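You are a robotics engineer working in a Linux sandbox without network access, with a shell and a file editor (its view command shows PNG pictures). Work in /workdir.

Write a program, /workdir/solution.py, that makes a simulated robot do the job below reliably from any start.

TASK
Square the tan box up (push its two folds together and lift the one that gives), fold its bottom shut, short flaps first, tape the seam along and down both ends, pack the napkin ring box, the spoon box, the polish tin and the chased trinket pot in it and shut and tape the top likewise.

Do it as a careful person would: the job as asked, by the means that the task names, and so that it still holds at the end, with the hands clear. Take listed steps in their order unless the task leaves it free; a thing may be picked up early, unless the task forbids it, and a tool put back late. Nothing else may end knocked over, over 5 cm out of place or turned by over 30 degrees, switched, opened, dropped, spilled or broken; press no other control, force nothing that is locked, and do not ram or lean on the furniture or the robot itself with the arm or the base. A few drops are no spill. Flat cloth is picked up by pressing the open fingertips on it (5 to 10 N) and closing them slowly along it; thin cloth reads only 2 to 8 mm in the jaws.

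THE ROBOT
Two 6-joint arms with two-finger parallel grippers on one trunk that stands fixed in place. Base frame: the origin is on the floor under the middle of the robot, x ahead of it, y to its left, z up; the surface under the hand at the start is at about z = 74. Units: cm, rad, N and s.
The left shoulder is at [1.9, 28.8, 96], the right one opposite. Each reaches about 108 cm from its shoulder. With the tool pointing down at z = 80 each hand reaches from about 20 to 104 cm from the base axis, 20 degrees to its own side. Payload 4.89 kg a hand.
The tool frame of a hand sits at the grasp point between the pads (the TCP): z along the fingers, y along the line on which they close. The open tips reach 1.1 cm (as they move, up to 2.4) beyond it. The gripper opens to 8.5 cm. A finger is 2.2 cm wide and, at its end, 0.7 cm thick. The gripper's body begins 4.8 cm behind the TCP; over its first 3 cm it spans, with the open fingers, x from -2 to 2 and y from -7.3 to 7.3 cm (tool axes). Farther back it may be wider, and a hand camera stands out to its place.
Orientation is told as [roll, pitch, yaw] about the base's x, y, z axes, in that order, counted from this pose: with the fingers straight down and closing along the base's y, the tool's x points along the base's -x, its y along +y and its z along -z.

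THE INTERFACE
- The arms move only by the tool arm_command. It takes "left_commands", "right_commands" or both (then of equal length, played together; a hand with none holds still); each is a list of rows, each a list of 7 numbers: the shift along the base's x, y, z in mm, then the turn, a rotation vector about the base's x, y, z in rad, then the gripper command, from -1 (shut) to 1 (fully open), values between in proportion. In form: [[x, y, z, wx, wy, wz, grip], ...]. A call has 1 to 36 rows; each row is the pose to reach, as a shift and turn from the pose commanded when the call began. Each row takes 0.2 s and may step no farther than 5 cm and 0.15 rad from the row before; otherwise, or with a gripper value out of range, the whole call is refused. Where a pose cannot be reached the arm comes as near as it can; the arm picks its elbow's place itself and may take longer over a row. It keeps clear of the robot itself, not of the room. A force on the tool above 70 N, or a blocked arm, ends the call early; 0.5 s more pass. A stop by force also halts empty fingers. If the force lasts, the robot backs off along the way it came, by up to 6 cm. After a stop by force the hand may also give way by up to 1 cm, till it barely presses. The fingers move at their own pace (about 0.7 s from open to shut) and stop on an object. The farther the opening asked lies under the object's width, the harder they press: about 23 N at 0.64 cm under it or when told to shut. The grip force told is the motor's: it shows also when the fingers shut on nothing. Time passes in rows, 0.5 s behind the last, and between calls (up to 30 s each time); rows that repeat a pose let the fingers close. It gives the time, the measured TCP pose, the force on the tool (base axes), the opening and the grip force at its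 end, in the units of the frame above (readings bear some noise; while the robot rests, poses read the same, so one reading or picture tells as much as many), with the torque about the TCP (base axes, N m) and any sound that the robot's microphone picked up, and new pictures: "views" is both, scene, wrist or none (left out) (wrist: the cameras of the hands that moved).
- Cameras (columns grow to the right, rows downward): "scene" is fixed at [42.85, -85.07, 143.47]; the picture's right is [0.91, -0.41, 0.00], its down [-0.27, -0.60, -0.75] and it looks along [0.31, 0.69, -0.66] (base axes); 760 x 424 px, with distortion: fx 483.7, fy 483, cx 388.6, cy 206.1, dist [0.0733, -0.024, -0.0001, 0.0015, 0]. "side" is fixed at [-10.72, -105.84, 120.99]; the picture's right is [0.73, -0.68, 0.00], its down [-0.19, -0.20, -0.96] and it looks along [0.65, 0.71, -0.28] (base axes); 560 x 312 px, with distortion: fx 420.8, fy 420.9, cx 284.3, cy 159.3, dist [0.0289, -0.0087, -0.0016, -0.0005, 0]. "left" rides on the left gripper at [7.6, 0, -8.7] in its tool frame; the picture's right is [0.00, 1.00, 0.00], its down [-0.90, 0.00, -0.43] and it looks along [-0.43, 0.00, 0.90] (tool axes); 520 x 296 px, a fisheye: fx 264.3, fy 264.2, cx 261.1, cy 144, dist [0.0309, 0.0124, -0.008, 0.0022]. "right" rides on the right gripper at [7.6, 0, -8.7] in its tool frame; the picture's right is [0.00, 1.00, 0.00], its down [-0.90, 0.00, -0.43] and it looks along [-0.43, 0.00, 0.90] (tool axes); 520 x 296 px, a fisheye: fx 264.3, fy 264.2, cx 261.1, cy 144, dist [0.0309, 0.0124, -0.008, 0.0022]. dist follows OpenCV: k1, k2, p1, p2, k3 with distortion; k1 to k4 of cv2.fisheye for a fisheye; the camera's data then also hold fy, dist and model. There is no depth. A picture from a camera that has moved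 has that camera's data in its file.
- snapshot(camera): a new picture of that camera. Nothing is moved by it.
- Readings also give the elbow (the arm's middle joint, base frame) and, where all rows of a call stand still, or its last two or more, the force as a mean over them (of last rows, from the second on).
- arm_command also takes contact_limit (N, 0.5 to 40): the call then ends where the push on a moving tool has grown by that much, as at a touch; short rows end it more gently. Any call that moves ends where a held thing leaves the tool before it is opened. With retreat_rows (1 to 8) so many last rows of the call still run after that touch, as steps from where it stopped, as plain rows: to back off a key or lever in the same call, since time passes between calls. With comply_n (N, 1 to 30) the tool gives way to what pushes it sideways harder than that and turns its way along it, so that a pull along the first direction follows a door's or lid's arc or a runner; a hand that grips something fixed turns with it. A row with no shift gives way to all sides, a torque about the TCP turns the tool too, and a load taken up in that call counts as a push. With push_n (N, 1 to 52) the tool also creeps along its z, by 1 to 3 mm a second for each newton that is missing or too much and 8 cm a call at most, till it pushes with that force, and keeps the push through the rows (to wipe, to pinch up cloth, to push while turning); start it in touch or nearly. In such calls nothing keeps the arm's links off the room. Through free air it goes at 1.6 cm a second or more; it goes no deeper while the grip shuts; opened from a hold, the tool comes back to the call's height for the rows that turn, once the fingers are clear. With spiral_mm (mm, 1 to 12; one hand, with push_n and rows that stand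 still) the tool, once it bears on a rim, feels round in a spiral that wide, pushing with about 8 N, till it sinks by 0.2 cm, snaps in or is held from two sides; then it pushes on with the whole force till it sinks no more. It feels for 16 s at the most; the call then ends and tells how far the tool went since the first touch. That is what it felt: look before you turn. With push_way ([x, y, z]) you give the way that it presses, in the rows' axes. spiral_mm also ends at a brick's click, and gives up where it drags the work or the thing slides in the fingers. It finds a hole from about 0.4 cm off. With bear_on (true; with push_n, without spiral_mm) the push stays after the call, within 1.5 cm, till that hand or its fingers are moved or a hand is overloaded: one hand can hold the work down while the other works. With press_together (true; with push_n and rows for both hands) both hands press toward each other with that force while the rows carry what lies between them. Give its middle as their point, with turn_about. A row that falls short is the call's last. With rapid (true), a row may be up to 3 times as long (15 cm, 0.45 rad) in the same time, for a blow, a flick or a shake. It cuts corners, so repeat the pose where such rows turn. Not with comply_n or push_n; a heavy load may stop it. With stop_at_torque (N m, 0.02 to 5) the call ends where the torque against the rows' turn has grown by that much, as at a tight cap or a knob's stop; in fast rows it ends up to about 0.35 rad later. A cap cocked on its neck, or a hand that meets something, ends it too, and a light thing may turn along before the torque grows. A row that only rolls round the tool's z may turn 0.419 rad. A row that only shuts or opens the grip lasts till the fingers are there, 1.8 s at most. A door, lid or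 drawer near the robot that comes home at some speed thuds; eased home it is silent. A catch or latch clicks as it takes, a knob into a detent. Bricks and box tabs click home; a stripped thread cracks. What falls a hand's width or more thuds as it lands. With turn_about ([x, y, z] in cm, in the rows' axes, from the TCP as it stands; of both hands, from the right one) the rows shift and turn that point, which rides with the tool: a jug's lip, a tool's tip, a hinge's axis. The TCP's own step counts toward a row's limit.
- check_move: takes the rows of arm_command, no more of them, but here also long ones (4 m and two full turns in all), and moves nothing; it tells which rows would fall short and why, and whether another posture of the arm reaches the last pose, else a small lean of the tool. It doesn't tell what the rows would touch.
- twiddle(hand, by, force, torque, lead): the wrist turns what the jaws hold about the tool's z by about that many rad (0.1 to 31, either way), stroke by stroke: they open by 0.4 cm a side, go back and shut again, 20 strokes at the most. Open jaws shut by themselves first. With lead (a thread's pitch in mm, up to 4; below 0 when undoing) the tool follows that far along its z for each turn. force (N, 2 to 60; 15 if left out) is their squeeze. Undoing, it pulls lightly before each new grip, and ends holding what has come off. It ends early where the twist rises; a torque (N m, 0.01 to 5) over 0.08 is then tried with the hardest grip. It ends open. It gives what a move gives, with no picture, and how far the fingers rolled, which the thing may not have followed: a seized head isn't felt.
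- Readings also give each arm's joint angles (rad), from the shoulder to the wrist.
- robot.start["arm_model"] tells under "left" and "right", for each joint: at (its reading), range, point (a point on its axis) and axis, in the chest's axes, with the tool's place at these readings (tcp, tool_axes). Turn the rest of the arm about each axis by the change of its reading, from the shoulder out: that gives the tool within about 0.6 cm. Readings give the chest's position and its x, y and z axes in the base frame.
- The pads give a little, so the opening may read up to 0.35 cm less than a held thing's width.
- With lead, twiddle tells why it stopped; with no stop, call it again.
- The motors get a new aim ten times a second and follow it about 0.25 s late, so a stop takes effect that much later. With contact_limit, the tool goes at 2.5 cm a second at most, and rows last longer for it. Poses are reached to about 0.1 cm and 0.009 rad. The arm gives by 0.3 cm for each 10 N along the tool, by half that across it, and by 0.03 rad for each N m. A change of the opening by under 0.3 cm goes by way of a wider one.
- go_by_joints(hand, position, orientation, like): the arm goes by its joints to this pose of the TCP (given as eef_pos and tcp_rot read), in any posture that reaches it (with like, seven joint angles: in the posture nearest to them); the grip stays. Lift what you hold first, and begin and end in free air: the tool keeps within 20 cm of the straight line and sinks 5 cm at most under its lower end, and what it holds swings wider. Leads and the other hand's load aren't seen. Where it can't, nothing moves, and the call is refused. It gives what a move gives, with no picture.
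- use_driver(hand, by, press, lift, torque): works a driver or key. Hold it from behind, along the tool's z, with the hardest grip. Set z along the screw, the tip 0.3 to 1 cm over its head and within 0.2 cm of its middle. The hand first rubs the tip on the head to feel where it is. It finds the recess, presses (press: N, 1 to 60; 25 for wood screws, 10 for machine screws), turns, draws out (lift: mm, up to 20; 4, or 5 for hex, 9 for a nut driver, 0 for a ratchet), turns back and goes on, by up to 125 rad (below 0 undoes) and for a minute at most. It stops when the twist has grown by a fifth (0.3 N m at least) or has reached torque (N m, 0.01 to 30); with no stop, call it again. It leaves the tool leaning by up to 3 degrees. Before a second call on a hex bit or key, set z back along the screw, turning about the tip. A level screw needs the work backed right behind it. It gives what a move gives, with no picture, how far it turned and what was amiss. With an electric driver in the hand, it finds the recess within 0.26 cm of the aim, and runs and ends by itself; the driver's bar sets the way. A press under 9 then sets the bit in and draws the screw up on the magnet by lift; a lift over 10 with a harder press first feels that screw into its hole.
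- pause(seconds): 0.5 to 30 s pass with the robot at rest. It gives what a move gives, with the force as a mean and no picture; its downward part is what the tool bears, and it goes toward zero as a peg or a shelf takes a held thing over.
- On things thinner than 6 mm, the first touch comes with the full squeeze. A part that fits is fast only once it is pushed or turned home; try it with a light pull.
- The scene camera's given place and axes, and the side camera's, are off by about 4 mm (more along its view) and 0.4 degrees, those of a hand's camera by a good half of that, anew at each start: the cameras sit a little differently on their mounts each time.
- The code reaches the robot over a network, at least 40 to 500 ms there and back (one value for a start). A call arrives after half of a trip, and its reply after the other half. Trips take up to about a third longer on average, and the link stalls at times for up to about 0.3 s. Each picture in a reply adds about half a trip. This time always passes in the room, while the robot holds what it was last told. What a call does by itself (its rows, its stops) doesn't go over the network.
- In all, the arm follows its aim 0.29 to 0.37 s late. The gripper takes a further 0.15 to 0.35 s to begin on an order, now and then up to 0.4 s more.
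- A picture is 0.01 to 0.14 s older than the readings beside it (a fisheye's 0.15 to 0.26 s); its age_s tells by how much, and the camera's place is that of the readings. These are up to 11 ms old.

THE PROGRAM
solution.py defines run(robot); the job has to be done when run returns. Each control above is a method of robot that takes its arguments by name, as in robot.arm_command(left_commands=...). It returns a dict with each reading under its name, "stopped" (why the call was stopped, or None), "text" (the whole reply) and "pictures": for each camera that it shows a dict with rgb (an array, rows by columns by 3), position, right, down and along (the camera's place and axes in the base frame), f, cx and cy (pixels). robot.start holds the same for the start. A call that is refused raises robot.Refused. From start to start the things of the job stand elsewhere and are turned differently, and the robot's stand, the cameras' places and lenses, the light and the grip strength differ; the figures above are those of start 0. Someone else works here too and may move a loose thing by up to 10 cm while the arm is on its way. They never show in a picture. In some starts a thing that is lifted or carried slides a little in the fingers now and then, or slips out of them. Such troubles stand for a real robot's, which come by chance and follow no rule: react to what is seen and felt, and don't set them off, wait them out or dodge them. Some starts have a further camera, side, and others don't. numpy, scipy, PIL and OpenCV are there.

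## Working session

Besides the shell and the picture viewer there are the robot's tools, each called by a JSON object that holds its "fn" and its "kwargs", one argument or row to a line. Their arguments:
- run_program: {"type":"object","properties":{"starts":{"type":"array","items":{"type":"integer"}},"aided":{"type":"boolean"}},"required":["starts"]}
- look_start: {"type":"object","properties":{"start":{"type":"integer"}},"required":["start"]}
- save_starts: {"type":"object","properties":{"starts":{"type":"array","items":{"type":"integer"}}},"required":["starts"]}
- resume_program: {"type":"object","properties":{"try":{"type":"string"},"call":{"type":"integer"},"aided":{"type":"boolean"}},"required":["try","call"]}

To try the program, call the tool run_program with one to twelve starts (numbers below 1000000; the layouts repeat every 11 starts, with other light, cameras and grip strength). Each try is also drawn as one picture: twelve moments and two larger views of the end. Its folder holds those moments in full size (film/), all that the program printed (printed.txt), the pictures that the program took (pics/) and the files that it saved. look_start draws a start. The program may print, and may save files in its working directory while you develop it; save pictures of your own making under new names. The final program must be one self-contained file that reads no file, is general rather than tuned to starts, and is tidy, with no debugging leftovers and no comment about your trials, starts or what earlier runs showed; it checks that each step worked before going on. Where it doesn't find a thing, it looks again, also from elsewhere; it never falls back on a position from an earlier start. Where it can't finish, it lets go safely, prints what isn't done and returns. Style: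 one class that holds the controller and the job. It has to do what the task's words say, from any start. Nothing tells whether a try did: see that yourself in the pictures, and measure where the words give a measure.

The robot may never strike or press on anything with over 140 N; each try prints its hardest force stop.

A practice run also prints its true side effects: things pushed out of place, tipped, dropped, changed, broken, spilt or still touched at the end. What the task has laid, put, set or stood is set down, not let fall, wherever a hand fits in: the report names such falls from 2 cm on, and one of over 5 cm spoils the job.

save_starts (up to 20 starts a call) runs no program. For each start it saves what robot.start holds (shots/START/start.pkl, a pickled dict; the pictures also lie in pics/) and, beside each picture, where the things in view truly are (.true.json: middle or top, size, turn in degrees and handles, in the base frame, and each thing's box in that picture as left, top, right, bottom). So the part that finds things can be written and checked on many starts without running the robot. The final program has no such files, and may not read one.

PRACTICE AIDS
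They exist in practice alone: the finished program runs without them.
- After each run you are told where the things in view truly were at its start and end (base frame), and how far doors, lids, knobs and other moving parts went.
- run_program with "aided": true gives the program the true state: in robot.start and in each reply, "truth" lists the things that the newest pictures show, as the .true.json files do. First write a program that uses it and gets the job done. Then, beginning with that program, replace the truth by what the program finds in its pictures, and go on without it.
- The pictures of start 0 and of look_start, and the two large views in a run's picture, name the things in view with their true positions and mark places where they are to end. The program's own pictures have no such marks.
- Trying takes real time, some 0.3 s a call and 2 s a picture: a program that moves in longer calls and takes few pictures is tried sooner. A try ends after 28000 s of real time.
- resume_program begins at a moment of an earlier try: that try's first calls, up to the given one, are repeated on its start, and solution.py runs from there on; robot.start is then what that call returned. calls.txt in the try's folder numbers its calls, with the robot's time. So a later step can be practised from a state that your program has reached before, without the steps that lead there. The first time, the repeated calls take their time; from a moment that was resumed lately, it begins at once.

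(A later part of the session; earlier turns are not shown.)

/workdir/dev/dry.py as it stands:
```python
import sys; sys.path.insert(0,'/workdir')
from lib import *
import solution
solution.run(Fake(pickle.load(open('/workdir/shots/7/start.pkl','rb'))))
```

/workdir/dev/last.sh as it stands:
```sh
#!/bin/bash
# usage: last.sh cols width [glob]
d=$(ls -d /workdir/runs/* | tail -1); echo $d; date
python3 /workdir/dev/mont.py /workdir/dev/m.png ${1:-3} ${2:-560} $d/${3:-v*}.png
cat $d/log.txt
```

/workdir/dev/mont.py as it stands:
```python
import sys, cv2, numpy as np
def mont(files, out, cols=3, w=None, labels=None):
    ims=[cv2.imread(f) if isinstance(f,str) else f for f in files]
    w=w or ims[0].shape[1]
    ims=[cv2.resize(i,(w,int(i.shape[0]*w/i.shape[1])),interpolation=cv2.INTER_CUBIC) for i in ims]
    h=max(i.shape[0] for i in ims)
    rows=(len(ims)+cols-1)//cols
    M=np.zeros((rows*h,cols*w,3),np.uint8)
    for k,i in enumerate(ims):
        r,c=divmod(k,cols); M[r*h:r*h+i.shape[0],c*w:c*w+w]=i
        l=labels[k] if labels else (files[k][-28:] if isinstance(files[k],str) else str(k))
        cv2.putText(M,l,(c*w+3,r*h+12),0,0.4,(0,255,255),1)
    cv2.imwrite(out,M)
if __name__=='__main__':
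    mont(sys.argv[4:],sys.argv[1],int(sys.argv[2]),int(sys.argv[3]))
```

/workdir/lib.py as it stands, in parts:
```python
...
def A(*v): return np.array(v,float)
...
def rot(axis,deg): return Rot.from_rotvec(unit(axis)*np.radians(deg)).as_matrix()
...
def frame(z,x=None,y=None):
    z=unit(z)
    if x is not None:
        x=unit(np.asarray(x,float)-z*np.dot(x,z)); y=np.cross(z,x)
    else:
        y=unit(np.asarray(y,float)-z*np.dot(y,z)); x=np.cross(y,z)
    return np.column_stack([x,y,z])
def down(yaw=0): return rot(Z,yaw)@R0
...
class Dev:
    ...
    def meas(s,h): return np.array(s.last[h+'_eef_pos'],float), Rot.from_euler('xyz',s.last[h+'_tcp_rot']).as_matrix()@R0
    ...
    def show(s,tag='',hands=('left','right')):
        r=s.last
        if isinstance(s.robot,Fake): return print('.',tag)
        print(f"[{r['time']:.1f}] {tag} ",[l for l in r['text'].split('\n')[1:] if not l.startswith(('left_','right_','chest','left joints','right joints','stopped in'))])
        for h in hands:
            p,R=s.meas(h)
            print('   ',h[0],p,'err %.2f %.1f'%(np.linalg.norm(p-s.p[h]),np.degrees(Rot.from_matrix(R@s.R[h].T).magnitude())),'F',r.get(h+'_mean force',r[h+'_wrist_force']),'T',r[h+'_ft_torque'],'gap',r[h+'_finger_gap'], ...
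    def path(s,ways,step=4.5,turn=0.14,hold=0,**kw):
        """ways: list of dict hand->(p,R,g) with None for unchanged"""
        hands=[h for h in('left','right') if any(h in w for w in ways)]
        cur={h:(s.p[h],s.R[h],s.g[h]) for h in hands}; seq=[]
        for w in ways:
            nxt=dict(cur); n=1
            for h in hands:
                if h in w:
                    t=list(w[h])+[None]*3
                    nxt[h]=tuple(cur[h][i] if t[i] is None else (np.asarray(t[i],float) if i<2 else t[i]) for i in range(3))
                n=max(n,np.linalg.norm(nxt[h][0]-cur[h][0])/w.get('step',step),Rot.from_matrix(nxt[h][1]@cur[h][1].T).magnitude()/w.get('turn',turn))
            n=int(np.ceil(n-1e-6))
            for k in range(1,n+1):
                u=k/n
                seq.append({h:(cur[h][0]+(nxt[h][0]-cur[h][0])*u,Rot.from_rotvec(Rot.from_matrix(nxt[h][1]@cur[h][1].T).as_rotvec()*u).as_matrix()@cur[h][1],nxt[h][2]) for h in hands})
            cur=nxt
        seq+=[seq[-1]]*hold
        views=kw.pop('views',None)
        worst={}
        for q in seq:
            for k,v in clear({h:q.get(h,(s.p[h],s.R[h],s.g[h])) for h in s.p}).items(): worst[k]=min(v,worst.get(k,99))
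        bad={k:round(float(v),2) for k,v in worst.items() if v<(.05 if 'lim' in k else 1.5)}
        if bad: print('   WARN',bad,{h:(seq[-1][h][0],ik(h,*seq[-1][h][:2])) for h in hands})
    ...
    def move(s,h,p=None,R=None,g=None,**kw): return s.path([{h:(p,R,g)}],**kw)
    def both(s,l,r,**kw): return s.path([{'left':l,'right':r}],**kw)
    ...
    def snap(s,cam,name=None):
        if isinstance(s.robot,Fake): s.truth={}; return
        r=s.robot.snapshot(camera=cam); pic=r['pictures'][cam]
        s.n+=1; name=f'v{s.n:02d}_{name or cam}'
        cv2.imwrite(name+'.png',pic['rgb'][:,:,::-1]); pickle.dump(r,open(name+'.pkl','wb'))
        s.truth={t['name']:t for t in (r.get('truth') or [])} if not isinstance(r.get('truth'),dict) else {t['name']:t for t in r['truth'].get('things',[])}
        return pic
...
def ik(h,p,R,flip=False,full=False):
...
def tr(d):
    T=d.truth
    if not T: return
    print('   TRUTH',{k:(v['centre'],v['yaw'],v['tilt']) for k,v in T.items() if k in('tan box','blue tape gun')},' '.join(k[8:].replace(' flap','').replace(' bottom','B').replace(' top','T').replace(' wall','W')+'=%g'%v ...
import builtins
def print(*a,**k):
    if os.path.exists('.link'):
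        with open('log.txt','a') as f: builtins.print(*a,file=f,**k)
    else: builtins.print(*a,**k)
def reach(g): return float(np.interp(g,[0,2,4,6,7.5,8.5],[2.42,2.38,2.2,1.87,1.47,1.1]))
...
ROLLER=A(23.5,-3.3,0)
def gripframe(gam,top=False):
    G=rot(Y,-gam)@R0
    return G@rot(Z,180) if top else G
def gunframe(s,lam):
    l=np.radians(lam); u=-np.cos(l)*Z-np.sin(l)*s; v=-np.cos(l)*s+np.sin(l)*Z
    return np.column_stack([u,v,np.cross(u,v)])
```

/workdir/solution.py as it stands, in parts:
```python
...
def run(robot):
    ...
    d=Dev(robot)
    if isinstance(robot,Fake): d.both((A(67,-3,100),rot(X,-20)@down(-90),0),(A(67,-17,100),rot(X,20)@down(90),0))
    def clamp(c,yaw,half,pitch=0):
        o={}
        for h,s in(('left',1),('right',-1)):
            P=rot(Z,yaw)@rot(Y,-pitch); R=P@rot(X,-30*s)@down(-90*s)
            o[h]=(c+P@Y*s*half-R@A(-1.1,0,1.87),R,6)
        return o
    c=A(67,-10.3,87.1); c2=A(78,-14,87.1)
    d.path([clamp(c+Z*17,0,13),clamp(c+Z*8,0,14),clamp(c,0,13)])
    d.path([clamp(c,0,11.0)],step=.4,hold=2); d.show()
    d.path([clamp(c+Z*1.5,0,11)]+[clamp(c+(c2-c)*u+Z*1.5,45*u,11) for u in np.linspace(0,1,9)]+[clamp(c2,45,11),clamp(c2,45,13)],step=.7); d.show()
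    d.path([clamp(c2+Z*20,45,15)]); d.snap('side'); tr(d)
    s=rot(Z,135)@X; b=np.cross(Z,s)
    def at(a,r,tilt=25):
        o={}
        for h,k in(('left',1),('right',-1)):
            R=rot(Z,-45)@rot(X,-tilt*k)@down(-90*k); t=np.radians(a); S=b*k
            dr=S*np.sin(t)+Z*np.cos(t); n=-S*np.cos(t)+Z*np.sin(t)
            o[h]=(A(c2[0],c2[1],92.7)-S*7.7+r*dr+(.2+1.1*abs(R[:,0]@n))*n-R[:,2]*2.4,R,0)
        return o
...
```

```bash
cd /workdir && dev/last.sh 4 450
```

```text
/workdir/runs/016_start7
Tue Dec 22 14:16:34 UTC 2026
[196.5]   []
    l [66.94  2.9  88.07] err 0.33 0.4 F [-0.13, 10.14, -0.17] T [0.15, 0.09, -0.11] gap 6.04 0.4
    r [ 67.12 -23.53  88.15] err 0.36 0.4 F [0.15, -9.99, -0.51] T [-0.11, -0.02, 0.04] gap 6.04 0.6
   WARN {'rlim': -0.01, 'right reach': -1.0} {'left': (array([67.47, -3.47, 88.17]), array([ 0.4 ,  0.63,  0.  ,  1.67,  2.79,  1.38, -0.34])), 'right': (array([ 88.53, -24.53,  88.17]), None)}
SHORT ['right hand out of reach, approached as far as the arm can: row 5 (row 5: joint 3 at its end (1 is at the shoulder); short by 0.6 cm and 0.0 rad)']
[0.408, 0.644, 0.0, 1.644, 2.782, 1.393, -0.332][ WARN:0@0.008] global loadsave.cpp:275 findDecoder imread_('/workdir/runs/016_start7/v*.png'): can't open/read file: check file path/integrity
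Traceback (most recent call last):
  File "/workdir/dev/mont.py", line 15, in <module>
    mont(sys.argv[4:],sys.argv[1],int(sys.argv[2]),int(sys.argv[3]))
    ~~~~^^^^^^^^^^^^^^^^^^^^^^^^^^^^^^^^^^^^^^^^^^^^^^^^^^^^^^^^^^^^
  File "/workdir/dev/mont.py", line 5, in mont
    ims=[cv2.resize(i,(w,int(i.shape[0]*w/i.shape[1])),interpolation=cv2.INTER_CUBIC) for i in ims]
                             ^^^^^^^
AttributeError: 'NoneType' object has no attribute 'shape'
```

View /workdir/dev/m.png

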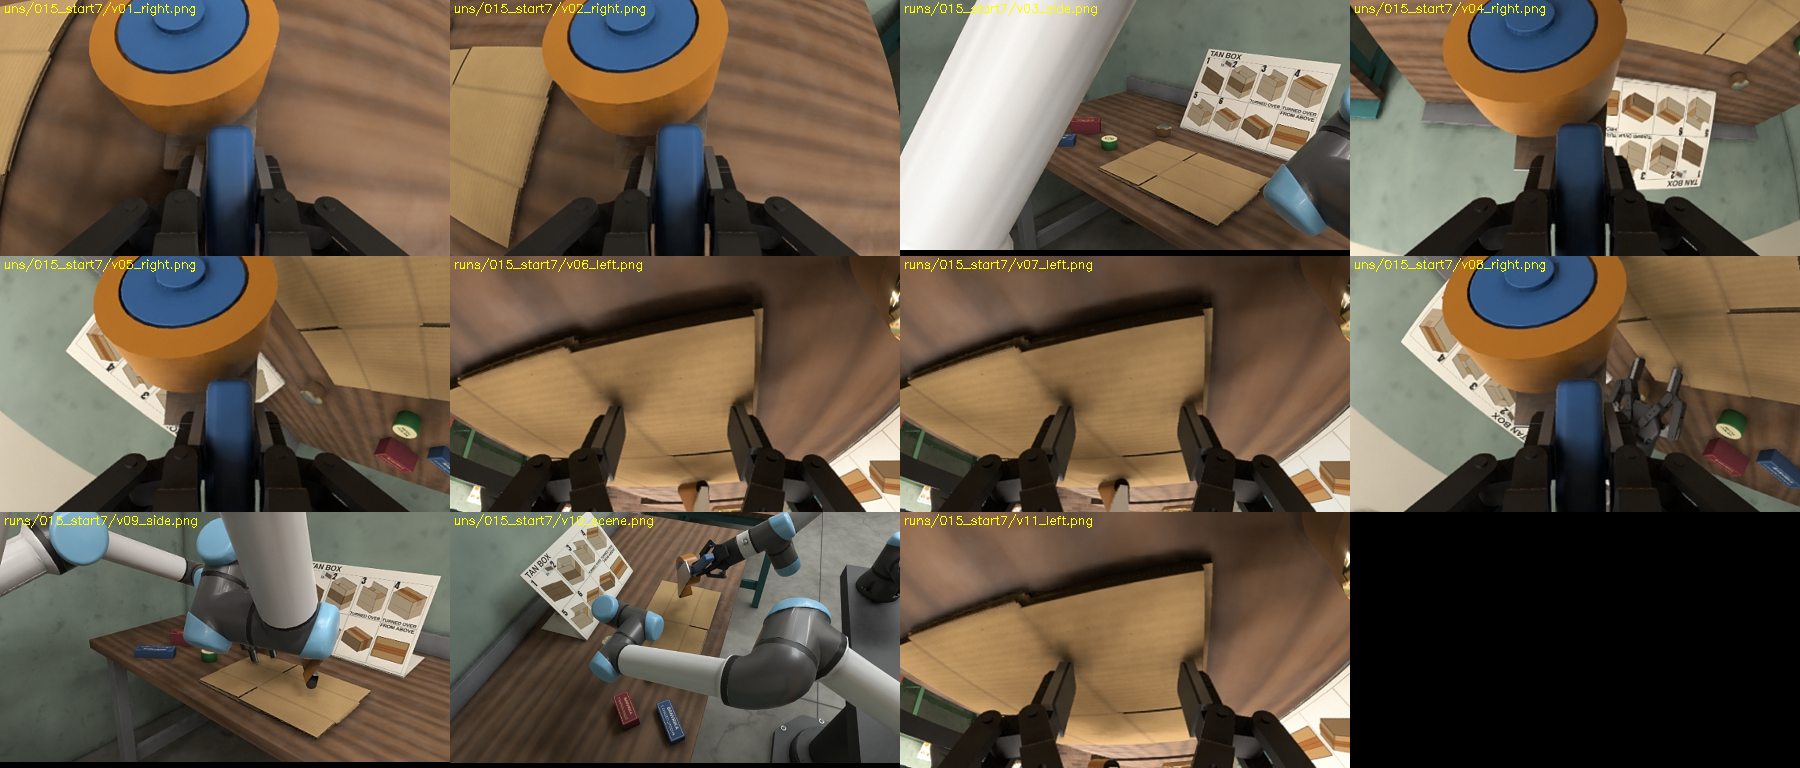

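```bash
cd /workdir && cat > dev/lay.py <<'E'
import sys; sys.path.insert(0,'/workdir')
from lib import *
import glob
def truth(k):
    T={}
    for f in glob.glob(f'/workdir/shots/{k}/pics/*.true.json'):
        j=json.load(open(f)); j=j if isinstance(j,list) else j.get('things',j)
        for t in j: T[t['name']]=t
    return T
if __name__=='__main__':
  ims=[]
  for k in range(20):
    T=truth(k); im=np.full((300,560,3),255,np.uint8)
    P=lambda p:(int((55-p[1])*4),int((120-p[0])*4))
    for x in (60,80,100): cv2.line(im,P((x,55)),P((x,-85)),(220,220,220))
    for y in (-60,-40,-20,0,20,40): cv2.line(im,P((40,y)),P((120,y)),(220,220,220) if y else (120,120,120))
    def rect(c,yaw,a,b,col):
        R=rot(Z,yaw); cv2.polylines(im,[np.array([P(A(*c)+R@A(i*a/2,j*b/2,0)) for i,j in((1,1),(1,-1),(-1,-1),(-1,1))])],True,col,2)
    for n,t in T.items():
        if n=='tan box back wall': rect(A(*t['centre'])-rot(Z,T['tan box']['yaw'])@X*7.5,T['tan box']['yaw'],37,26.2,(60,130,180)) if 'tan box' in T else 0
        if n in('napkin ring box','spoon box','blue tape gun'): rect(t['centre'],t['yaw'],*t['size'][:2],(0,0,160) if 'nap' in n else (200,80,0))
        if n in('polish tin','chased trinket pot'): cv2.circle(im,P(t['centre']),11,(0,160,0) if 'tin' in n else (90,90,90),2)
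    cv2.putText(im,str(k),(5,20),0,.7,(0,0,0),2); ims.append(im)
  o=[0,11,1,12,2,13,3,14,4,15,5,16,6,17,7,18,8,19,9,10]
  cv2.imwrite('/workdir/dev/m.png',cv2.resize(np.vstack([np.hstack([ims[i] for i in o[r*4:r*4+4]]) for r in range(5)]),None,fx=.8,fy=.8,interpolation=cv2.INTER_AREA))
E
python3 dev/lay.py
```

```text
(no output)
```

View /workdir/dev/m.png

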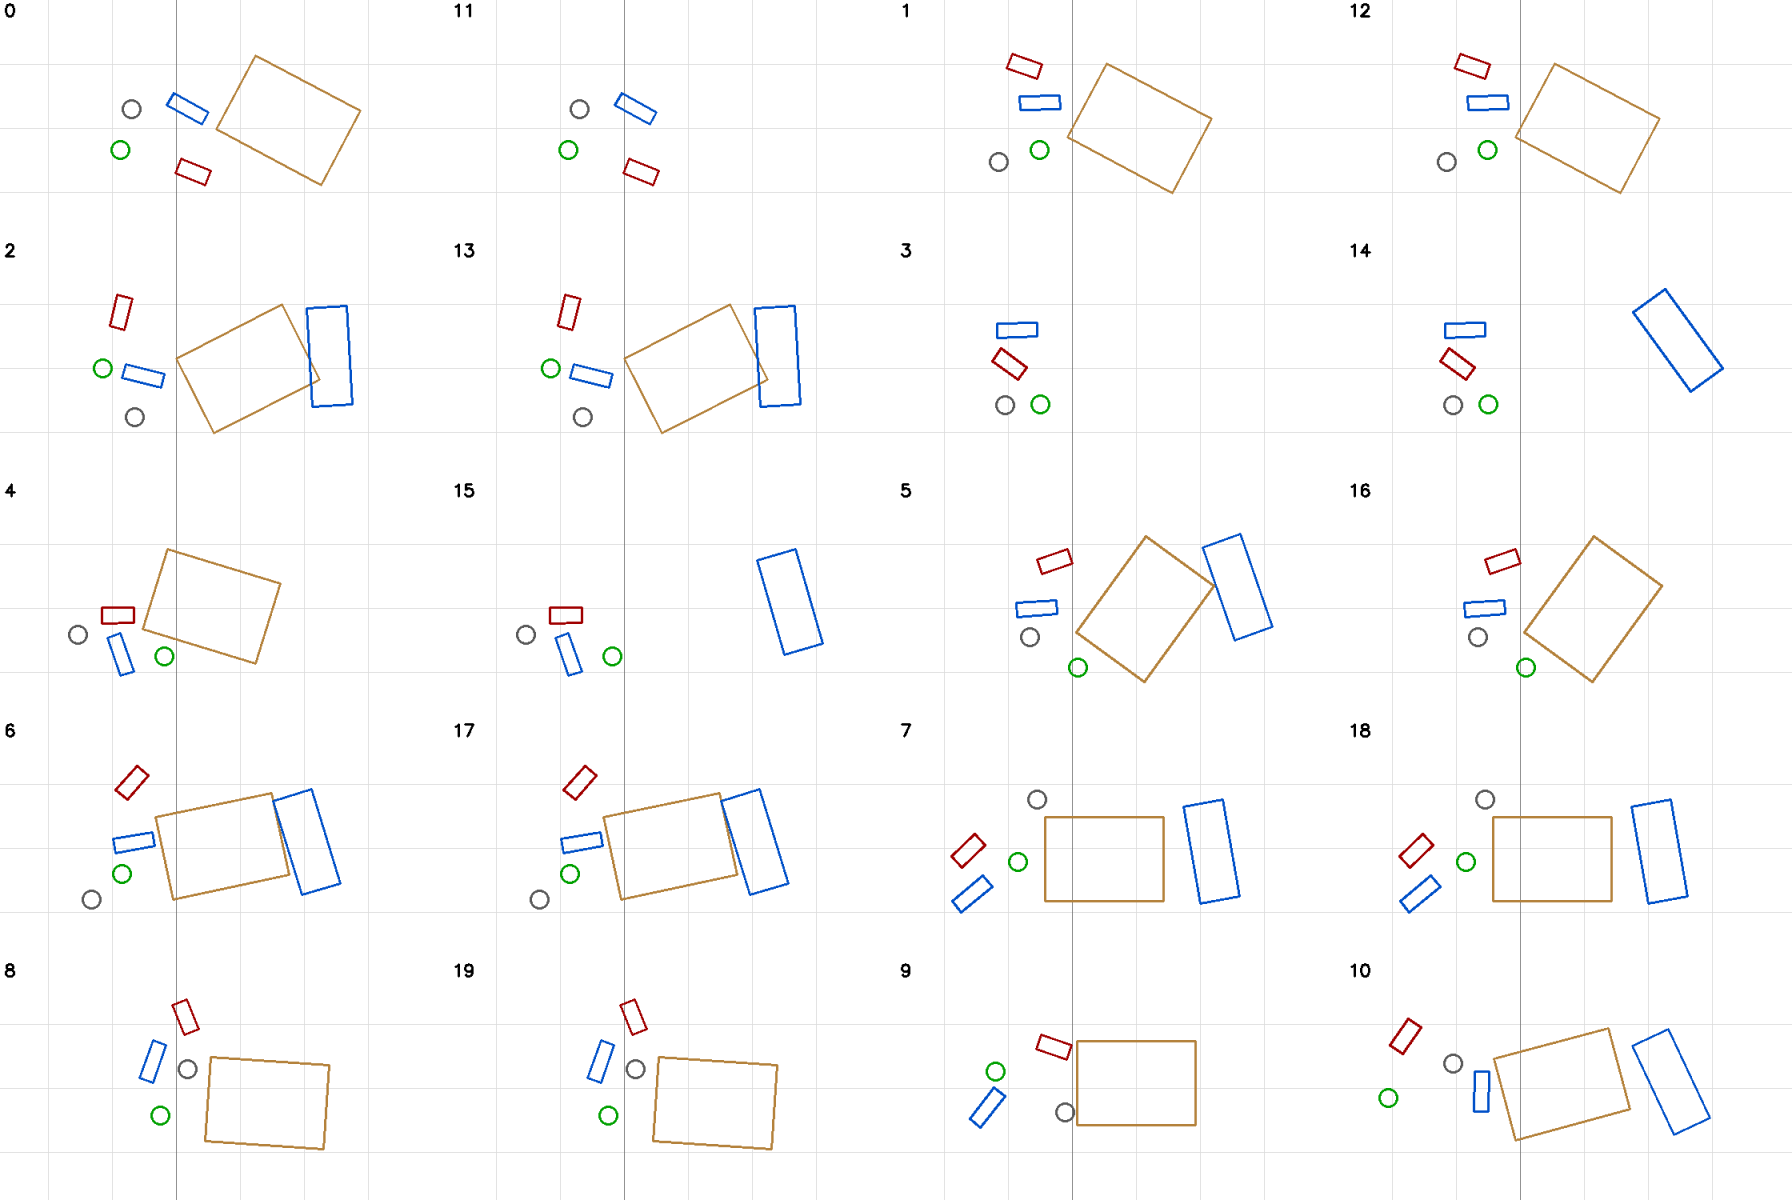

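```bash
cd /workdir && cat >> lib.py <<'E'
def lean(az,tilt,closing):
    z=-(np.cos(np.radians(tilt))*Z+np.sin(np.radians(tilt))*(rot(Z,az)@X))
    return frame(z,y=closing)
def touch(R,g,pt,n):
    return (pt+n*(1.1*abs(R[:,0]@n)+(g/2+.7)*abs(R[:,1]@n))-R[:,2]*reach(g),R,g)
E
python3 - <<'E'
s=open('solution.py').read()
s=s.replace("P=rot(Z,yaw)@rot(Y,-pitch)","P=rot(Z,yaw)@rot(Y,-(30 if s<0 else 0))").replace("c2=A(78,-14,87.1)","c2=A(73,-8,87.1)")
s=s.replace("R=rot(Z,-45)@rot(X,-tilt*k)@down(-90*k)","R=rot(X,-30*k)@down(-90*k)")
s=s.replace("o[h]=(A(c2[0],c2[1],92.7)-S*7.7+r*dr+(.2+1.1*abs(R[:,0]@n))*n-R[:,2]*2.4,R,0)","o[h]=touch(R,0,A(c2[0],c2[1],92.7)-S*7.7+r*dr+.2*n,n)")
open('solution.py','w').write(s)
E
python3 dev/dry.py
```

```text
. 
. 
. 45
. 80
. 88
. 92
. 96
. 100
. 105
. 112
0.13886761665344238
```

{"fn": "resume_program", "kwargs": {
  "try": "010_start7",
  "call": 94,
  "aided": true
}}

```text
start 7: the program ran to its end; ended at 237 s after 25 calls; force stops 0; side effects: none; picture: runs/017_start7/film.png
truly, at the start (base frame, cm): tan box middle [76.5, -2.5, 74.2], turned -90.0 degrees; napkin ring box middle [79.1, 32.4, 76.2], turned 133.0 degrees; tan box inside top [71.5, -2.5, 81.8], turned -90.0 degrees; spoon box middle [65.6, 31.2, 75.3], turned 130.0 degrees; polish tin middle [75.6, 16.8, 75.5], turned 123.0 degrees; chased trinket pot middle [95.1, 10.9, 75.9], turned -151.0 degrees; tan box right bottom flap middle [67.5, -21.0, 74.4], turned to -0.0 degrees (shut 90.0, open 0.0); tan box back bottom flap middle [67.1, -17.5, 75.1], turned to 0.0 degrees (shut 90.0, open 0.0); tan box right wall middle [76.5, -21.0, 74.4], turned to 2.0 degrees (shut 90.0, open 0.0); tan box back wall middle [76.5, -17.5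, 75.1], turned to 178.0 degrees (shut 90.0, open 0.0); tan box right top flap middle [85.5, -21.0, 74.4], turned to -0.0 degrees (shut 90.0, open 0.0); blue tape gun middle [78.9, -43.6, 76.9], turned 10.0 degrees; tan box back top flap middle [85.9, -17.5, 75.1], turned to 0.0 degrees (shut 90.0, open 0.0); tan box front bottom flap middle [67.1, -2.5, 74.2], turned to 0.0 degrees (shut 90.0, open 0.0); tan box left bottom flap middle [67.5, 1.0, 74.8], turned to 0.0 degrees (shut 90.0, open 0.0); tan box left wall middle [76.5, 1.0, 74.8], turned to 2.0 degrees (shut 90.0, open 0.0)
truly, at the end (base frame, cm): tan box middle [67.8, -13.6, 87.1], turned -44.0 degrees; napkin ring box middle [79.1, 32.4, 76.2], turned 133.0 degrees; spoon box middle [65.6, 31.2, 75.3], turned 130.0 degrees; polish tin middle [75.7, 19.5, 75.5], turned 119.0 degrees; chased trinket pot middle [95.1, 10.9, 75.9], turned -151.0 degrees; tan box front bottom flap middle [69.9, -11.4, 95.0], turned to 52.6 degrees (shut 90.0, open 0.0); tan box back bottom flap middle [76.3, -4.7, 95.0], turned to 52.7 degrees (shut 90.0, open 0.0); tan box right bottom flap middle [78.4, -13.2, 92.5], turned to 87.4 degrees (shut 90.0, open 0.0); tan box left bottom flap middle [67.8, -2.9, 92.5], turned to 87.4 degrees (shut 90.0, open 0.0); tan box back wall middle [78.4, -2.5, 87.1], turned to 89.8 degrees (shut 90.0, open 0.0); tan box right wall middle [81.1, -15.8, 87.1], turned to 90.2 degrees (shut 90.0, open 0.0); tan box left wall middle [65.0, -0.3, 87.1], turned to 90.2 degrees (shut 90.0, open 0.0); tan box front top flap middle [67.8, -13.6, 77.8], turned to 0.4 degrees (shut 90.0, open 0.0); tan box back top flap middle [78.4, -2.5, 77.8], turned to 0.5 degrees (shut 90.0, open 0.0);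 tan box right top flap middle [81.1, -15.8, 78.2], turned to -0.0 degrees (shut 90.0, open 0.0); tan box left top flap middle [65.0, -0.3, 78.2], turned to 0.0 degrees (shut 90.0, open 0.0)
truly, parts that move: tan box right bottom flap turns from 90 (shut) to 0 (open) degrees: -0 at the start, -0 to 90 on the way, 87.4 at the end; tan box back bottom flap turns from 90 (shut) to 0 (open) degrees: 0 at the start, 0 to 90.3 on the way, 52.7 at the end; tan box right wall turns from 90 (shut) to 0 (open) degrees: 2 at the start, 2 to 90.2 on the way, 90.2 at the end; tan box back wall turns from 90 (shut) to 0 (open) degrees: 178 at the start, 89.8 to 178 on the way, 89.8 at the end; tan box right top flap turns from 90 (shut) to 0 (open) degrees: -0 at the start, -0 to -0 on the way, -0 at the end; tan box back top flap turns from 90 (shut) to 0 (open) degrees: 0 at the start, 0 to 1 on the way, 0.5 at the end; tan box front bottom flap turns from 90 (shut) to 0 (open) degrees: 0 at the start, 0 to 90.3 on the way, 52.6 at the end; tan box left bottom flap turns from 90 (shut) to 0 (open) degrees: 0 at the start, 0 to 90 on the way, 87.4 at the end
```

```bash
cd /workdir && dev/last.sh 4 450; tail -3 runs/017*/calls.txt
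```

```text
/workdir/runs/017_start7
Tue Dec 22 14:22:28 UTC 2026
[196.7]   []
    l [66.96  2.86 88.06] err 0.30 0.7 F [-0.05, 9.85, -0.15] T [0.15, 0.05, -0.13] gap 6.04 0.6
    r [ 66.63 -23.57  87.95] err 0.42 0.3 F [0.24, -9.79, -0.04] T [-0.1, -0.01, -0.01] gap 6.04 0.6
[204.5]   []
    l [62.41  2.47 88.1 ] err 0.11 0.3 F [-0.3, -0.4, 0.1] T [0.01, -0.03, 0.02] gap 6.0 0.1
    r [ 83.19 -18.87  87.95] err 0.09 0.3 F [0.4, -1.2, 0.1] T [0.01, 0.03, 0.0] gap 6.04 0.0
   TRUTH {'tan box': ([67.5, -13.6, 87.1], -44.0, 90)} backT=1 leftB=85.8 leftW=89.4 rightB=82.3 rightW=89.4
   TRUTH {'tan box': ([67.5, -13.6, 87.1], -44.0, 90)} backT=1 leftB=85.8 leftW=89.4 rightB=82.3 rightW=89.4
[214.8] 45  []
    l [76.44 -3.52 98.85] err 0.23 0.5 F [12.21, 11.08, 5.63] T [0.01, -0.02, 0.07] gap 0.0 20.1
    r [ 69.77 -12.47  98.97] err 0.13 0.2 F [-12.06, -11.03, 6.75] T [0.0, -0.03, 0.06] gap 0.0 21.2
   TRUTH {'tan box': ([67.8, -13.6, 87.1], -44.0, 90)} backB=41.5 backT=1 frontB=40.2 leftB=86.1 leftW=89.8 rightB=86.2 rightW=89.8
[218.1] 80  []
    l [75.23 -4.64 96.68] err 0.36 0.5 F [1.31, 0.45, 6.56] T [0.01, -0.03, -0.05] gap 0.0 20.3
    r [ 70.83 -11.35  96.72] err 0.40 0.4 F [-2.56, -0.29, 6.56] T [0.04, 0.08, 0.01] gap 0.0 21.5
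   TRUTH {'tan box': ([67.8, -13.6, 87.1], -44.0, 90)} backB=73.1 frontB=72.9 leftB=88.7 leftW=90.2 rightB=88.7 rightW=90.2
[220.7] 88  []
    l [75.07 -4.8  96.09] err 0.42 0.5 F [2.28, 1.32, 5.87] T [0.01, -0.02, 0.01] gap 0.0 17.5
    r [ 70.93 -11.28  96.12] err 0.42 0.4 F [-1.38, -0.38, 6.2] T [0.0, 0.01, 0.01] gap 0.0 17.1
   TRUTH {'tan box': ([67.7, -13.6, 87.1], -44.0, 90)} backB=81.7 frontB=81.1 frontT=0.8 leftB=89.2 leftW=90.2 rightB=89.2 rightW=90.2
[223.1] 92  []
    l [75.06 -4.81 95.66] err 0.28 0.5 F [-0.08, 0.86, 6.23] T [0.0, 0.04, 0.0] gap 0.0 17.1
    r [ 70.97 -11.23  95.77] err 0.37 0.4 F [-0.76, -0.17, 5.86] T [0.04, -0.02, -0.01] gap 0.0 17.0
   TRUTH {'tan box': ([67.7, -13.6, 87.1], -44.0, 90)} backB=87.3 frontB=85.8 frontT=0.8 leftB=89.5 leftW=90.2 rightB=89.5 rightW=90.2
[225.4] 96  []
    l [75.04 -4.84 95.46] err 0.33 0.5 F [-0.07, 0.88, 5.66] T [0.05, 0.03, 0.02] gap 0.0 17.1
    r [ 70.97 -11.21  95.45] err 0.30 0.3 F [-1.05, -0.47, 5.75] T [-0.02, 0.02, -0.01] gap 0.0 17.3
   TRUTH {'tan box': ([67.7, -13.6, 87.1], -44.0, 90)} backB=90 frontB=90 frontT=0.8 leftB=89.7 leftW=90.2 rightB=89.7 rightW=90.2
[227.7] 100  []
    l [75.04 -4.81 95.43] err 0.53 0.7 F [1.97, -1.21, 9.36] T [-0.05, -0.05, 0.04] gap 0.0 17.1
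    r [ 70.99 -11.2   95.42] err 0.52 0.4 F [-1.84, -0.39, 8.78] T [0.06, 0.03, 0.0] gap 0.0 17.1
   TRUTH {'tan box': ([67.8, -13.6, 87.1], -44.0, 90)} backB=90.3 frontB=90.3 frontT=0.7 leftB=90 leftW=90.2 rightB=90 rightW=90.2
[230.0] 105  []
    l [75.07 -4.79 95.38] err 0.79 0.7 F [1.0, 1.55, 14.92] T [-0.01, -0.02, 0.01] gap 0.0 17.1
    r [ 71.01 -11.17  95.4 ] err 0.82 0.7 F [-1.65, -2.09, 14.39] T [-0.02, 0.01, 0.0] gap 0.0 16.8
   TRUTH {'tan box': ([67.8, -13.6, 87.1], -44.0, 90)} backB=90.3 backT=0.6 frontB=90.3 leftB=90 leftW=90.2 rightB=90 rightW=90.2
   TRUTH {'tan box': ([67.8, -13.6, 87.1], -44.0, 90)} backB=52.7 frontB=52.6 leftB=87.4 leftW=90.2 rightB=87.4 rightW=90.2
   TRUTH {'tan box': ([67.8, -13.6, 87.1], -44.0, 90)} backB=52.7 frontB=52.6 leftB=87.4 leftW=90.2 rightB=87.4 rightW=90.2
62.427982330322266
117 234.4 s snapshot
118 236.2 s arm_command
119 236.5 s snapshot
```

View /workdir/dev/m.png

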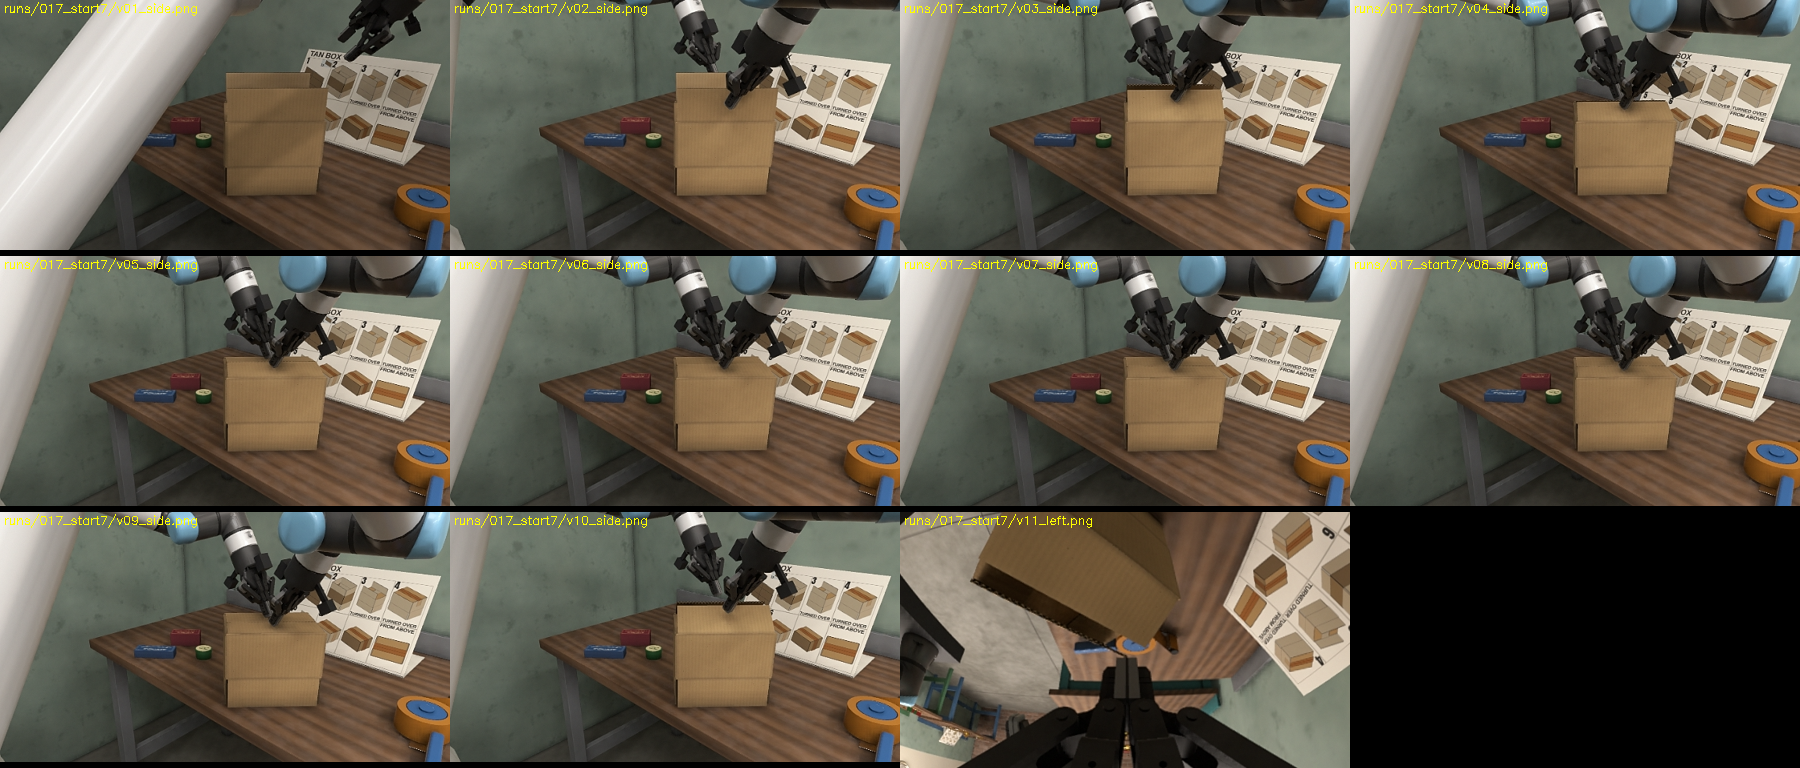

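```bash
cd /workdir && cat > solution.py <<'E'
import sys
sys.path.insert(0,'/workdir')
from lib import *
def run(robot):
    t0=time.time()
    d=Dev(robot); h='right'
    if isinstance(robot,Fake): d.both((A(78,-3,108),rot(X,-30)@down(-90),0),(A(67,-17,108),rot(X,30)@down(90),0))
    G0=rot(Z,10); H=A(70.0,-46.9,76.9); gp=A(4.3,0,0.4); GF=gripframe(44,True)
    p=H+G0@gp; R=G0@GF
    gp=A(4.2,0,.35); GF=gripframe(47.2,True)
    def inhand():
        d.snap(h); t=d.truth.get('blue tape gun')
        if t:
            pp,RR=d.meas(h); G=RR@GF.T
            print('   inhand handle',G.T@(A(*t['handles'][0])-pp)+gp,'centre',G.T@(A(*t['centre'])-pp)+gp,t['yaw'],t['tilt'])
    beta=136; s=rot(Z,beta)@X; b=np.cross(Z,s); C=A(73.1,-8.05,92.8)
    RL=lean(beta,45,-b)
    d.path([{h:(p+Z*30,None,4),'left':touch(RL,7,C+s*7+Z*9,Z)},{h:(p+Z*12,R)},{h:(p+Z*3-X,)},{h:(p,),'step':1}],hold=2)
    d.move(h,g=0,hold=5)
    d.move(h,d.p[h]+Z*10,step=2); d.show('lifted',[h])
    def at(c,lam):
        G=gunframe(s,lam); return {h:(c+G@(gp-ROLLER),G@GF)}
    q=A(72,-45,106)
    c=C-s*12.55-Z*5.5
    d.path([{h:(q,)}]+[{h:(q,R@rot(Z,-a))} for a in (90,180)]+[at(c-s*4,0),at(c-s*1.5,0)],hold=3); d.show('above',[h]); inhand()
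    d.path([{'left':touch(RL,7,C+s*7-Z*.8,Z)}],step=.8,hold=3); d.show('hold'); d.snap('side'); tr(d)
    d.path([at(c+s*1,0)],step=.3,contact_limit=2.5); d.show('touch'); print((d.p[h]-at(c,0)[h][0])@s)
    d.move(h,d.p[h]+s*1,step=.3,hold=6); d.show('press'); d.snap('side'); tr(d)
    for k in range(3):
        d.move(h,d.p[h]+Z*1.5,step=.3); d.show('roll',[h]); d.move(h,hold=5); d.show('rest'); 
    d.snap('side'); tr(d); d.snap('scene');d.snap('left')
    print([v for k,v in d.truth.items() if 'tape' in k]); inhand()
    print(time.time()-t0)
E
python3 dev/dry.py | grep -v '^\.'
```

```text
   WARN {'rlim': -0.06} {'left': (array([ 67.25,  -2.4 , 103.71]), array([ 0.36,  0.4 ,  0.  ,  1.73,  2.88,  1.28, -0.3 ])), 'right': (array([ 74.23, -46.15,  77.3 ]), array([-0.4 ,  0.8 ,  0.  ,  2.03,  3.51,  1.19,  2.71]))}
0.9999999999999943
[]
0.1424856185913086
```

```bash
cd /workdir && python3 - <<'E'
s=open('lib.py').read()
s=s.replace("""                n=max(n,np.linalg.norm(nxt[h][0]-cur[h][0])/w.get('step',step),Rot.from_matrix(nxt[h][1]@cur[h][1].T).magnitude()/w.get('turn',turn))
""","""                sw[h]=swing(h,cur[h],nxt[h])
                n=max(n,np.linalg.norm(nxt[h][0]-cur[h][0])/w.get('step',step),np.hypot(np.linalg.norm(sw[h][0]),sw[h][1])/w.get('turn',turn))
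""").replace("nxt=dict(cur); n=1","nxt=dict(cur); n=1; sw={}")
s=s.replace("Rot.from_rotvec(Rot.from_matrix(nxt[h][1]@cur[h][1].T).as_rotvec()*u).as_matrix()@cur[h][1],nxt[h][2])","Rot.from_rotvec(sw[h][0]*u).as_matrix()@cur[h][1]@rot(Z,np.degrees(sw[h][1])*u),nxt[h][2])")
s+='''
def swing(h,a,b):
    za,zb=a[1][:,2],b[1][:,2]; c=np.cross(za,zb); v=c/(np.linalg.norm(c)+1e-12)*np.arctan2(np.linalg.norm(c),za@zb)
    M=(Rot.from_rotvec(v).as_matrix()@a[1]).T@b[1]; roll=np.arctan2(M[1,0],M[0,0])
    if abs(roll)>.3:
        qs=[ik(h,a[0]+(b[0]-a[0])*u,Rot.from_rotvec(v*u).as_matrix()@a[1]@rot(Z,np.degrees(roll)*u)) for u in np.linspace(0,1,9)]
        q=[x[6] for x in qs if x is not None]
        if q: roll+=(q[-1]-np.unwrap(q)[-1])*(1 if h=='right' else -1)
    return v,roll
'''
open('lib.py','w').write(s)
E
python3 dev/dry.py | grep -v '^\.'
```

```text
0.9999999999999943
[]
0.13285088539123535
```

{"fn": "resume_program", "kwargs": {
  "try": "017_start7",
  "call": 118,
  "aided": true
}}

```text
start 7: the program ran to its end; ended at 287 s after 22 calls; force stops 0; side effects: order carton back bottom is still touched; order carton front bottom is still touched; order gun is still touched; picture: runs/018_start7/film.png
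truly, at the start (base frame, cm): tan box middle [76.5, -2.5, 74.2], turned -90.0 degrees; napkin ring box middle [79.1, 32.4, 76.2], turned 133.0 degrees; tan box inside top [71.5, -2.5, 81.8], turned -90.0 degrees; spoon box middle [65.6, 31.2, 75.3], turned 130.0 degrees; polish tin middle [75.6, 16.8, 75.5], turned 123.0 degrees; chased trinket pot middle [95.1, 10.9, 75.9], turned -151.0 degrees; tan box right bottom flap middle [67.5, -21.0, 74.4], turned to -0.0 degrees (shut 90.0, open 0.0); tan box back bottom flap middle [67.1, -17.5, 75.1], turned to 0.0 degrees (shut 90.0, open 0.0); tan box right wall middle [76.5, -21.0, 74.4], turned to 2.0 degrees (shut 90.0, open 0.0); tan box back wall middle [76.5, -17.5, 75.1], turned to 178.0 degrees (shut 90.0, open 0.0); tan box right top flap middle [85.5, -21.0, 74.4], turned to -0.0 degrees (shut 90.0, open 0.0); blue tape gun middle [78.9, -43.6, 76.9], turned 10.0 degrees; tan box back top flap middle [85.9, -17.5, 75.1], turned to 0.0 degrees (shut 90.0, open 0.0); tan box front bottom flap middle [67.1, -2.5, 74.2], turned to 0.0 degrees (shut 90.0, open 0.0); tan box left bottom flap middle [67.5, 1.0, 74.8], turned to 0.0 degrees (shut 90.0, open 0.0); tan box left wall middle [76.5, 1.0, 74.8], turned to 2.0 degrees (shut 90.0, open 0.0)
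truly, at the end (base frame, cm): tan box middle [67.6, -13.4, 87.2], turned -44.0 degrees; napkin ring box middle [79.1, 32.4, 76.2], turned 133.0 degrees; tan box inside top [72.9, -7.9, 92.2], turned -44.0 degrees; spoon box middle [65.6, 31.2, 75.3], turned 130.0 degrees; polish tin middle [75.7, 19.5, 75.5], turned 119.0 degrees; chased trinket pot middle [95.1, 10.9, 75.9], turned -151.0 degrees; tan box left bottom flap middle [67.7, -2.8, 92.4], turned to 89.5 degrees (shut 90.0, open 0.0); blue tape gun middle [85.0, -19.6, 106.1], turned -85.0 degrees; tan box left wall middle [64.9, -0.1, 87.1], turned to 90.0 degrees (shut 90.0, open 0.0); tan box front bottom flap middle [70.3, -10.7, 93.1], turned to 86.0 degrees (shut 90.0, open 0.0); tan box back bottom flap middle [75.6, -5.1, 93.0], turned to 86.4 degrees (shut 90.0, open 0.0); tan box back wall middle [78.3, -2.4, 87.2], turned to 90.0 degrees (shut 90.0, open 0.0); tan box right bottom flap middle [78.2, -13.0, 92.5], turned to 89.5 degrees (shut 90.0, open 0.0); tan box left top flap middle [65.0, -0.2, 78.1], turned to 0.0 degrees (shut 90.0, open 0.0); tan box front top flap middle [67.7, -13.5, 77.8], turned to 0.4 degrees (shut 90.0, open 0.0); tan box back top flap middle [78.3, -2.5, 77.8], turned to 0.7 degrees (shut 90.0, open 0.0)
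truly, parts that move: tan box right bottom flap turns from 90 (shut) to 0 (open) degrees: -0 at the start, -0 to 90 on the way, 89.5 at the end; tan box back bottom flap turns from 90 (shut) to 0 (open) degrees: 0 at the start, 0 to 90.3 on the way, 86.4 at the end; tan box right wall turns from 90 (shut) to 0 (open) degrees: 2 at the start, 2 to 90.2 on the way, 90 at the end; tan box back wall turns from 90 (shut) to 0 (open) degrees: 178 at the start, 89.8 to 178 on the way, 90 at the end; tan box right top flap turns from 90 (shut) to 0 (open) degrees: -0 at the start, -0 to -0 on the way, -0 at the end; tan box back top flap turns from 90 (shut) to 0 (open) degrees: 0 at the start, 0 to 1 on the way, 0.7 at the end; tan box front bottom flap turns from 90 (shut) to 0 (open) degrees: 0 at the start, 0 to 90.3 on the way, 86 at the end; tan box left bottom flap turns from 90 (shut) to 0 (open) degrees: 0 at the start, 0 to 90 on the way, 89.5 at the end
```

```bash
cd /workdir && dev/last.sh 3 600; tail -22 runs/018*/calls.txt
```

```text
/workdir/runs/018_start7
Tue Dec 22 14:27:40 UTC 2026
[252.4] lifted  []
    r [ 74.21 -46.22  87.46] err 0.18 0.2 F [-1.0, 0.5, -3.6] T [-0.19, 0.31, 0.01] gap 2.19 27.2
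[262.3] above  []
    r [ 85.26 -20.5  106.76] err 0.23 0.3 F [-0.21, 0.15, -4.28] T [0.04, 0.1, -0.02] gap 2.19 27.1
   inhand handle [ 0.06 -0.04 -0.6 ] centre [ 9.35  1.76 -0.21] -136.0 87
[267.0] hold  []
    l [67.03 -2.51 94.68] err 0.81 0.7 F [1.54, -1.87, 14.64] T [-0.15, 0.03, -0.01] gap 7.11 2.5
    r [ 85.24 -20.52 106.78] err 0.26 0.3 F [0.21, -0.05, -4.05] T [0.06, 0.1, -0.03] gap 2.19 26.6
   TRUTH {'tan box': ([67.7, -13.5, 87.2], -44.0, 90), 'blue tape gun': ([86.8, -21.3, 101.6], -136.0, 87)} backB=90.3 frontB=90.3 leftB=90 leftW=90 rightB=90 rightW=90
STOP stopped in row 9 (right hand): the force on the tool changed by as much as was asked; the 
[270.0] touch  []
    l [67.02 -2.5  95.  ] err 1.12 1.0 F [0.2, -1.0, 8.1] T [-0.12, -0.03, 0.0] gap 7.06 0.9
    r [ 83.83 -19.19 106.78] err 0.00 0.0 F [0.1, -0.9, -3.8] T [-0.16, -0.08, -0.01] gap 2.19 26.1
0.39298969545304
[272.9] press  ['heard: rip']
    l [66.95 -2.46 95.01] err 1.14 0.8 F [-2.55, 1.78, 7.73] T [0.02, 0.06, -0.02] gap 7.12 2.5
    r [ 83.15 -18.65 106.85] err 0.17 1.4 F [4.77, -4.22, -4.69] T [-0.76, -0.78, -0.01] gap 2.27 26.4
   TRUTH {'tan box': ([67.7, -13.5, 87.2], -44.0, 90), 'blue tape gun': ([84.9, -19.7, 101.8], -83.0, 87)} backB=86.4 frontB=86 leftB=89.5 leftW=90 rightB=89.5 rightW=90
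[275.4] roll  []
    r [ 83.16 -18.59 108.26] err 0.11 1.3 F [4.6, -4.6, -4.1] T [-0.74, -0.77, -0.04] gap 2.27 26.1
[277.6] rest  []
    l [66.94 -2.45 95.01] err 1.14 0.8 F [-2.74, 2.1, 7.84] T [0.01, 0.05, -0.02] gap 7.12 2.5
    r [ 83.16 -18.59 108.26] err 0.11 1.3 F [4.16, -4.09, -4.63] T [-0.79, -0.77, -0.05] gap 2.27 26.7
[279.5] roll  ['heard: rip']
    r [ 83.25 -18.58 109.68] err 0.19 1.1 F [3.2, -4.0, -5.1] T [-0.66, -0.64, -0.01] gap 2.27 26.9
[281.6] rest  []
    l [66.95 -2.45 95.01] err 1.14 0.8 F [-3.1, 2.28, 7.42] T [0.04, 0.04, -0.03] gap 7.12 2.0
    r [ 83.25 -18.58 109.69] err 0.19 1.1 F [4.02, -3.76, -4.87] T [-0.69, -0.68, -0.06] gap 2.27 26.9
[283.6] roll  ['heard: rip']
    r [ 83.26 -18.53 111.17] err 0.19 1.1 F [4.4, -3.5, -4.8] T [-0.72, -0.71, 0.01] gap 2.27 26.5
[285.6] rest  []
    l [66.94 -2.44 95.01] err 1.14 0.8 F [-3.07, 2.74, 7.71] T [0.05, 0.06, 0.01] gap 7.12 2.7
    r [ 83.26 -18.53 111.18] err 0.18 1.1 F [3.9, -3.74, -4.68] T [-0.73, -0.69, -0.04] gap 2.27 26.6
   TRUTH {'tan box': ([67.6, -13.4, 87.2], -44.0, 90), 'blue tape gun': ([85.0, -19.6, 106.1], -85.0, 87)} backB=86.4 frontB=86 leftB=89.5 leftW=90 rightB=89.5 rightW=90
[{'name': 'blue tape gun', 'centre': [85.0, -19.6, 106.1], 'size': [30.7, 12.5, 5.8], 'yaw': -85.0, 'tilt': 87, 'foot_top_z': [90.3, 121.9], 'handles': [[83.7, -17.7, 115.3]]}]
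   inhand handle [ 0.07 -0.14 -0.55] centre [ 9.34  1.85 -0.09] -85.0 87
71.97560358047485
119 244.4 s arm_command
120 248.0 s arm_command
121 250.5 s arm_command
122 252.4 s arm_command
123 260.6 s arm_command
124 262.3 s arm_command
125 262.7 s snapshot
126 267.0 s arm_command
127 267.2 s snapshot
128 270.0 s arm_command
129 272.9 s arm_command
130 273.2 s snapshot
131 275.4 s arm_command
132 277.6 s arm_command
133 279.5 s arm_command
134 281.6 s arm_command
135 283.6 s arm_command
136 285.6 s arm_command
137 285.9 s snapshot
138 286.4 s snapshot
139 286.8 s snapshot
140 287.2 s snapshot
```

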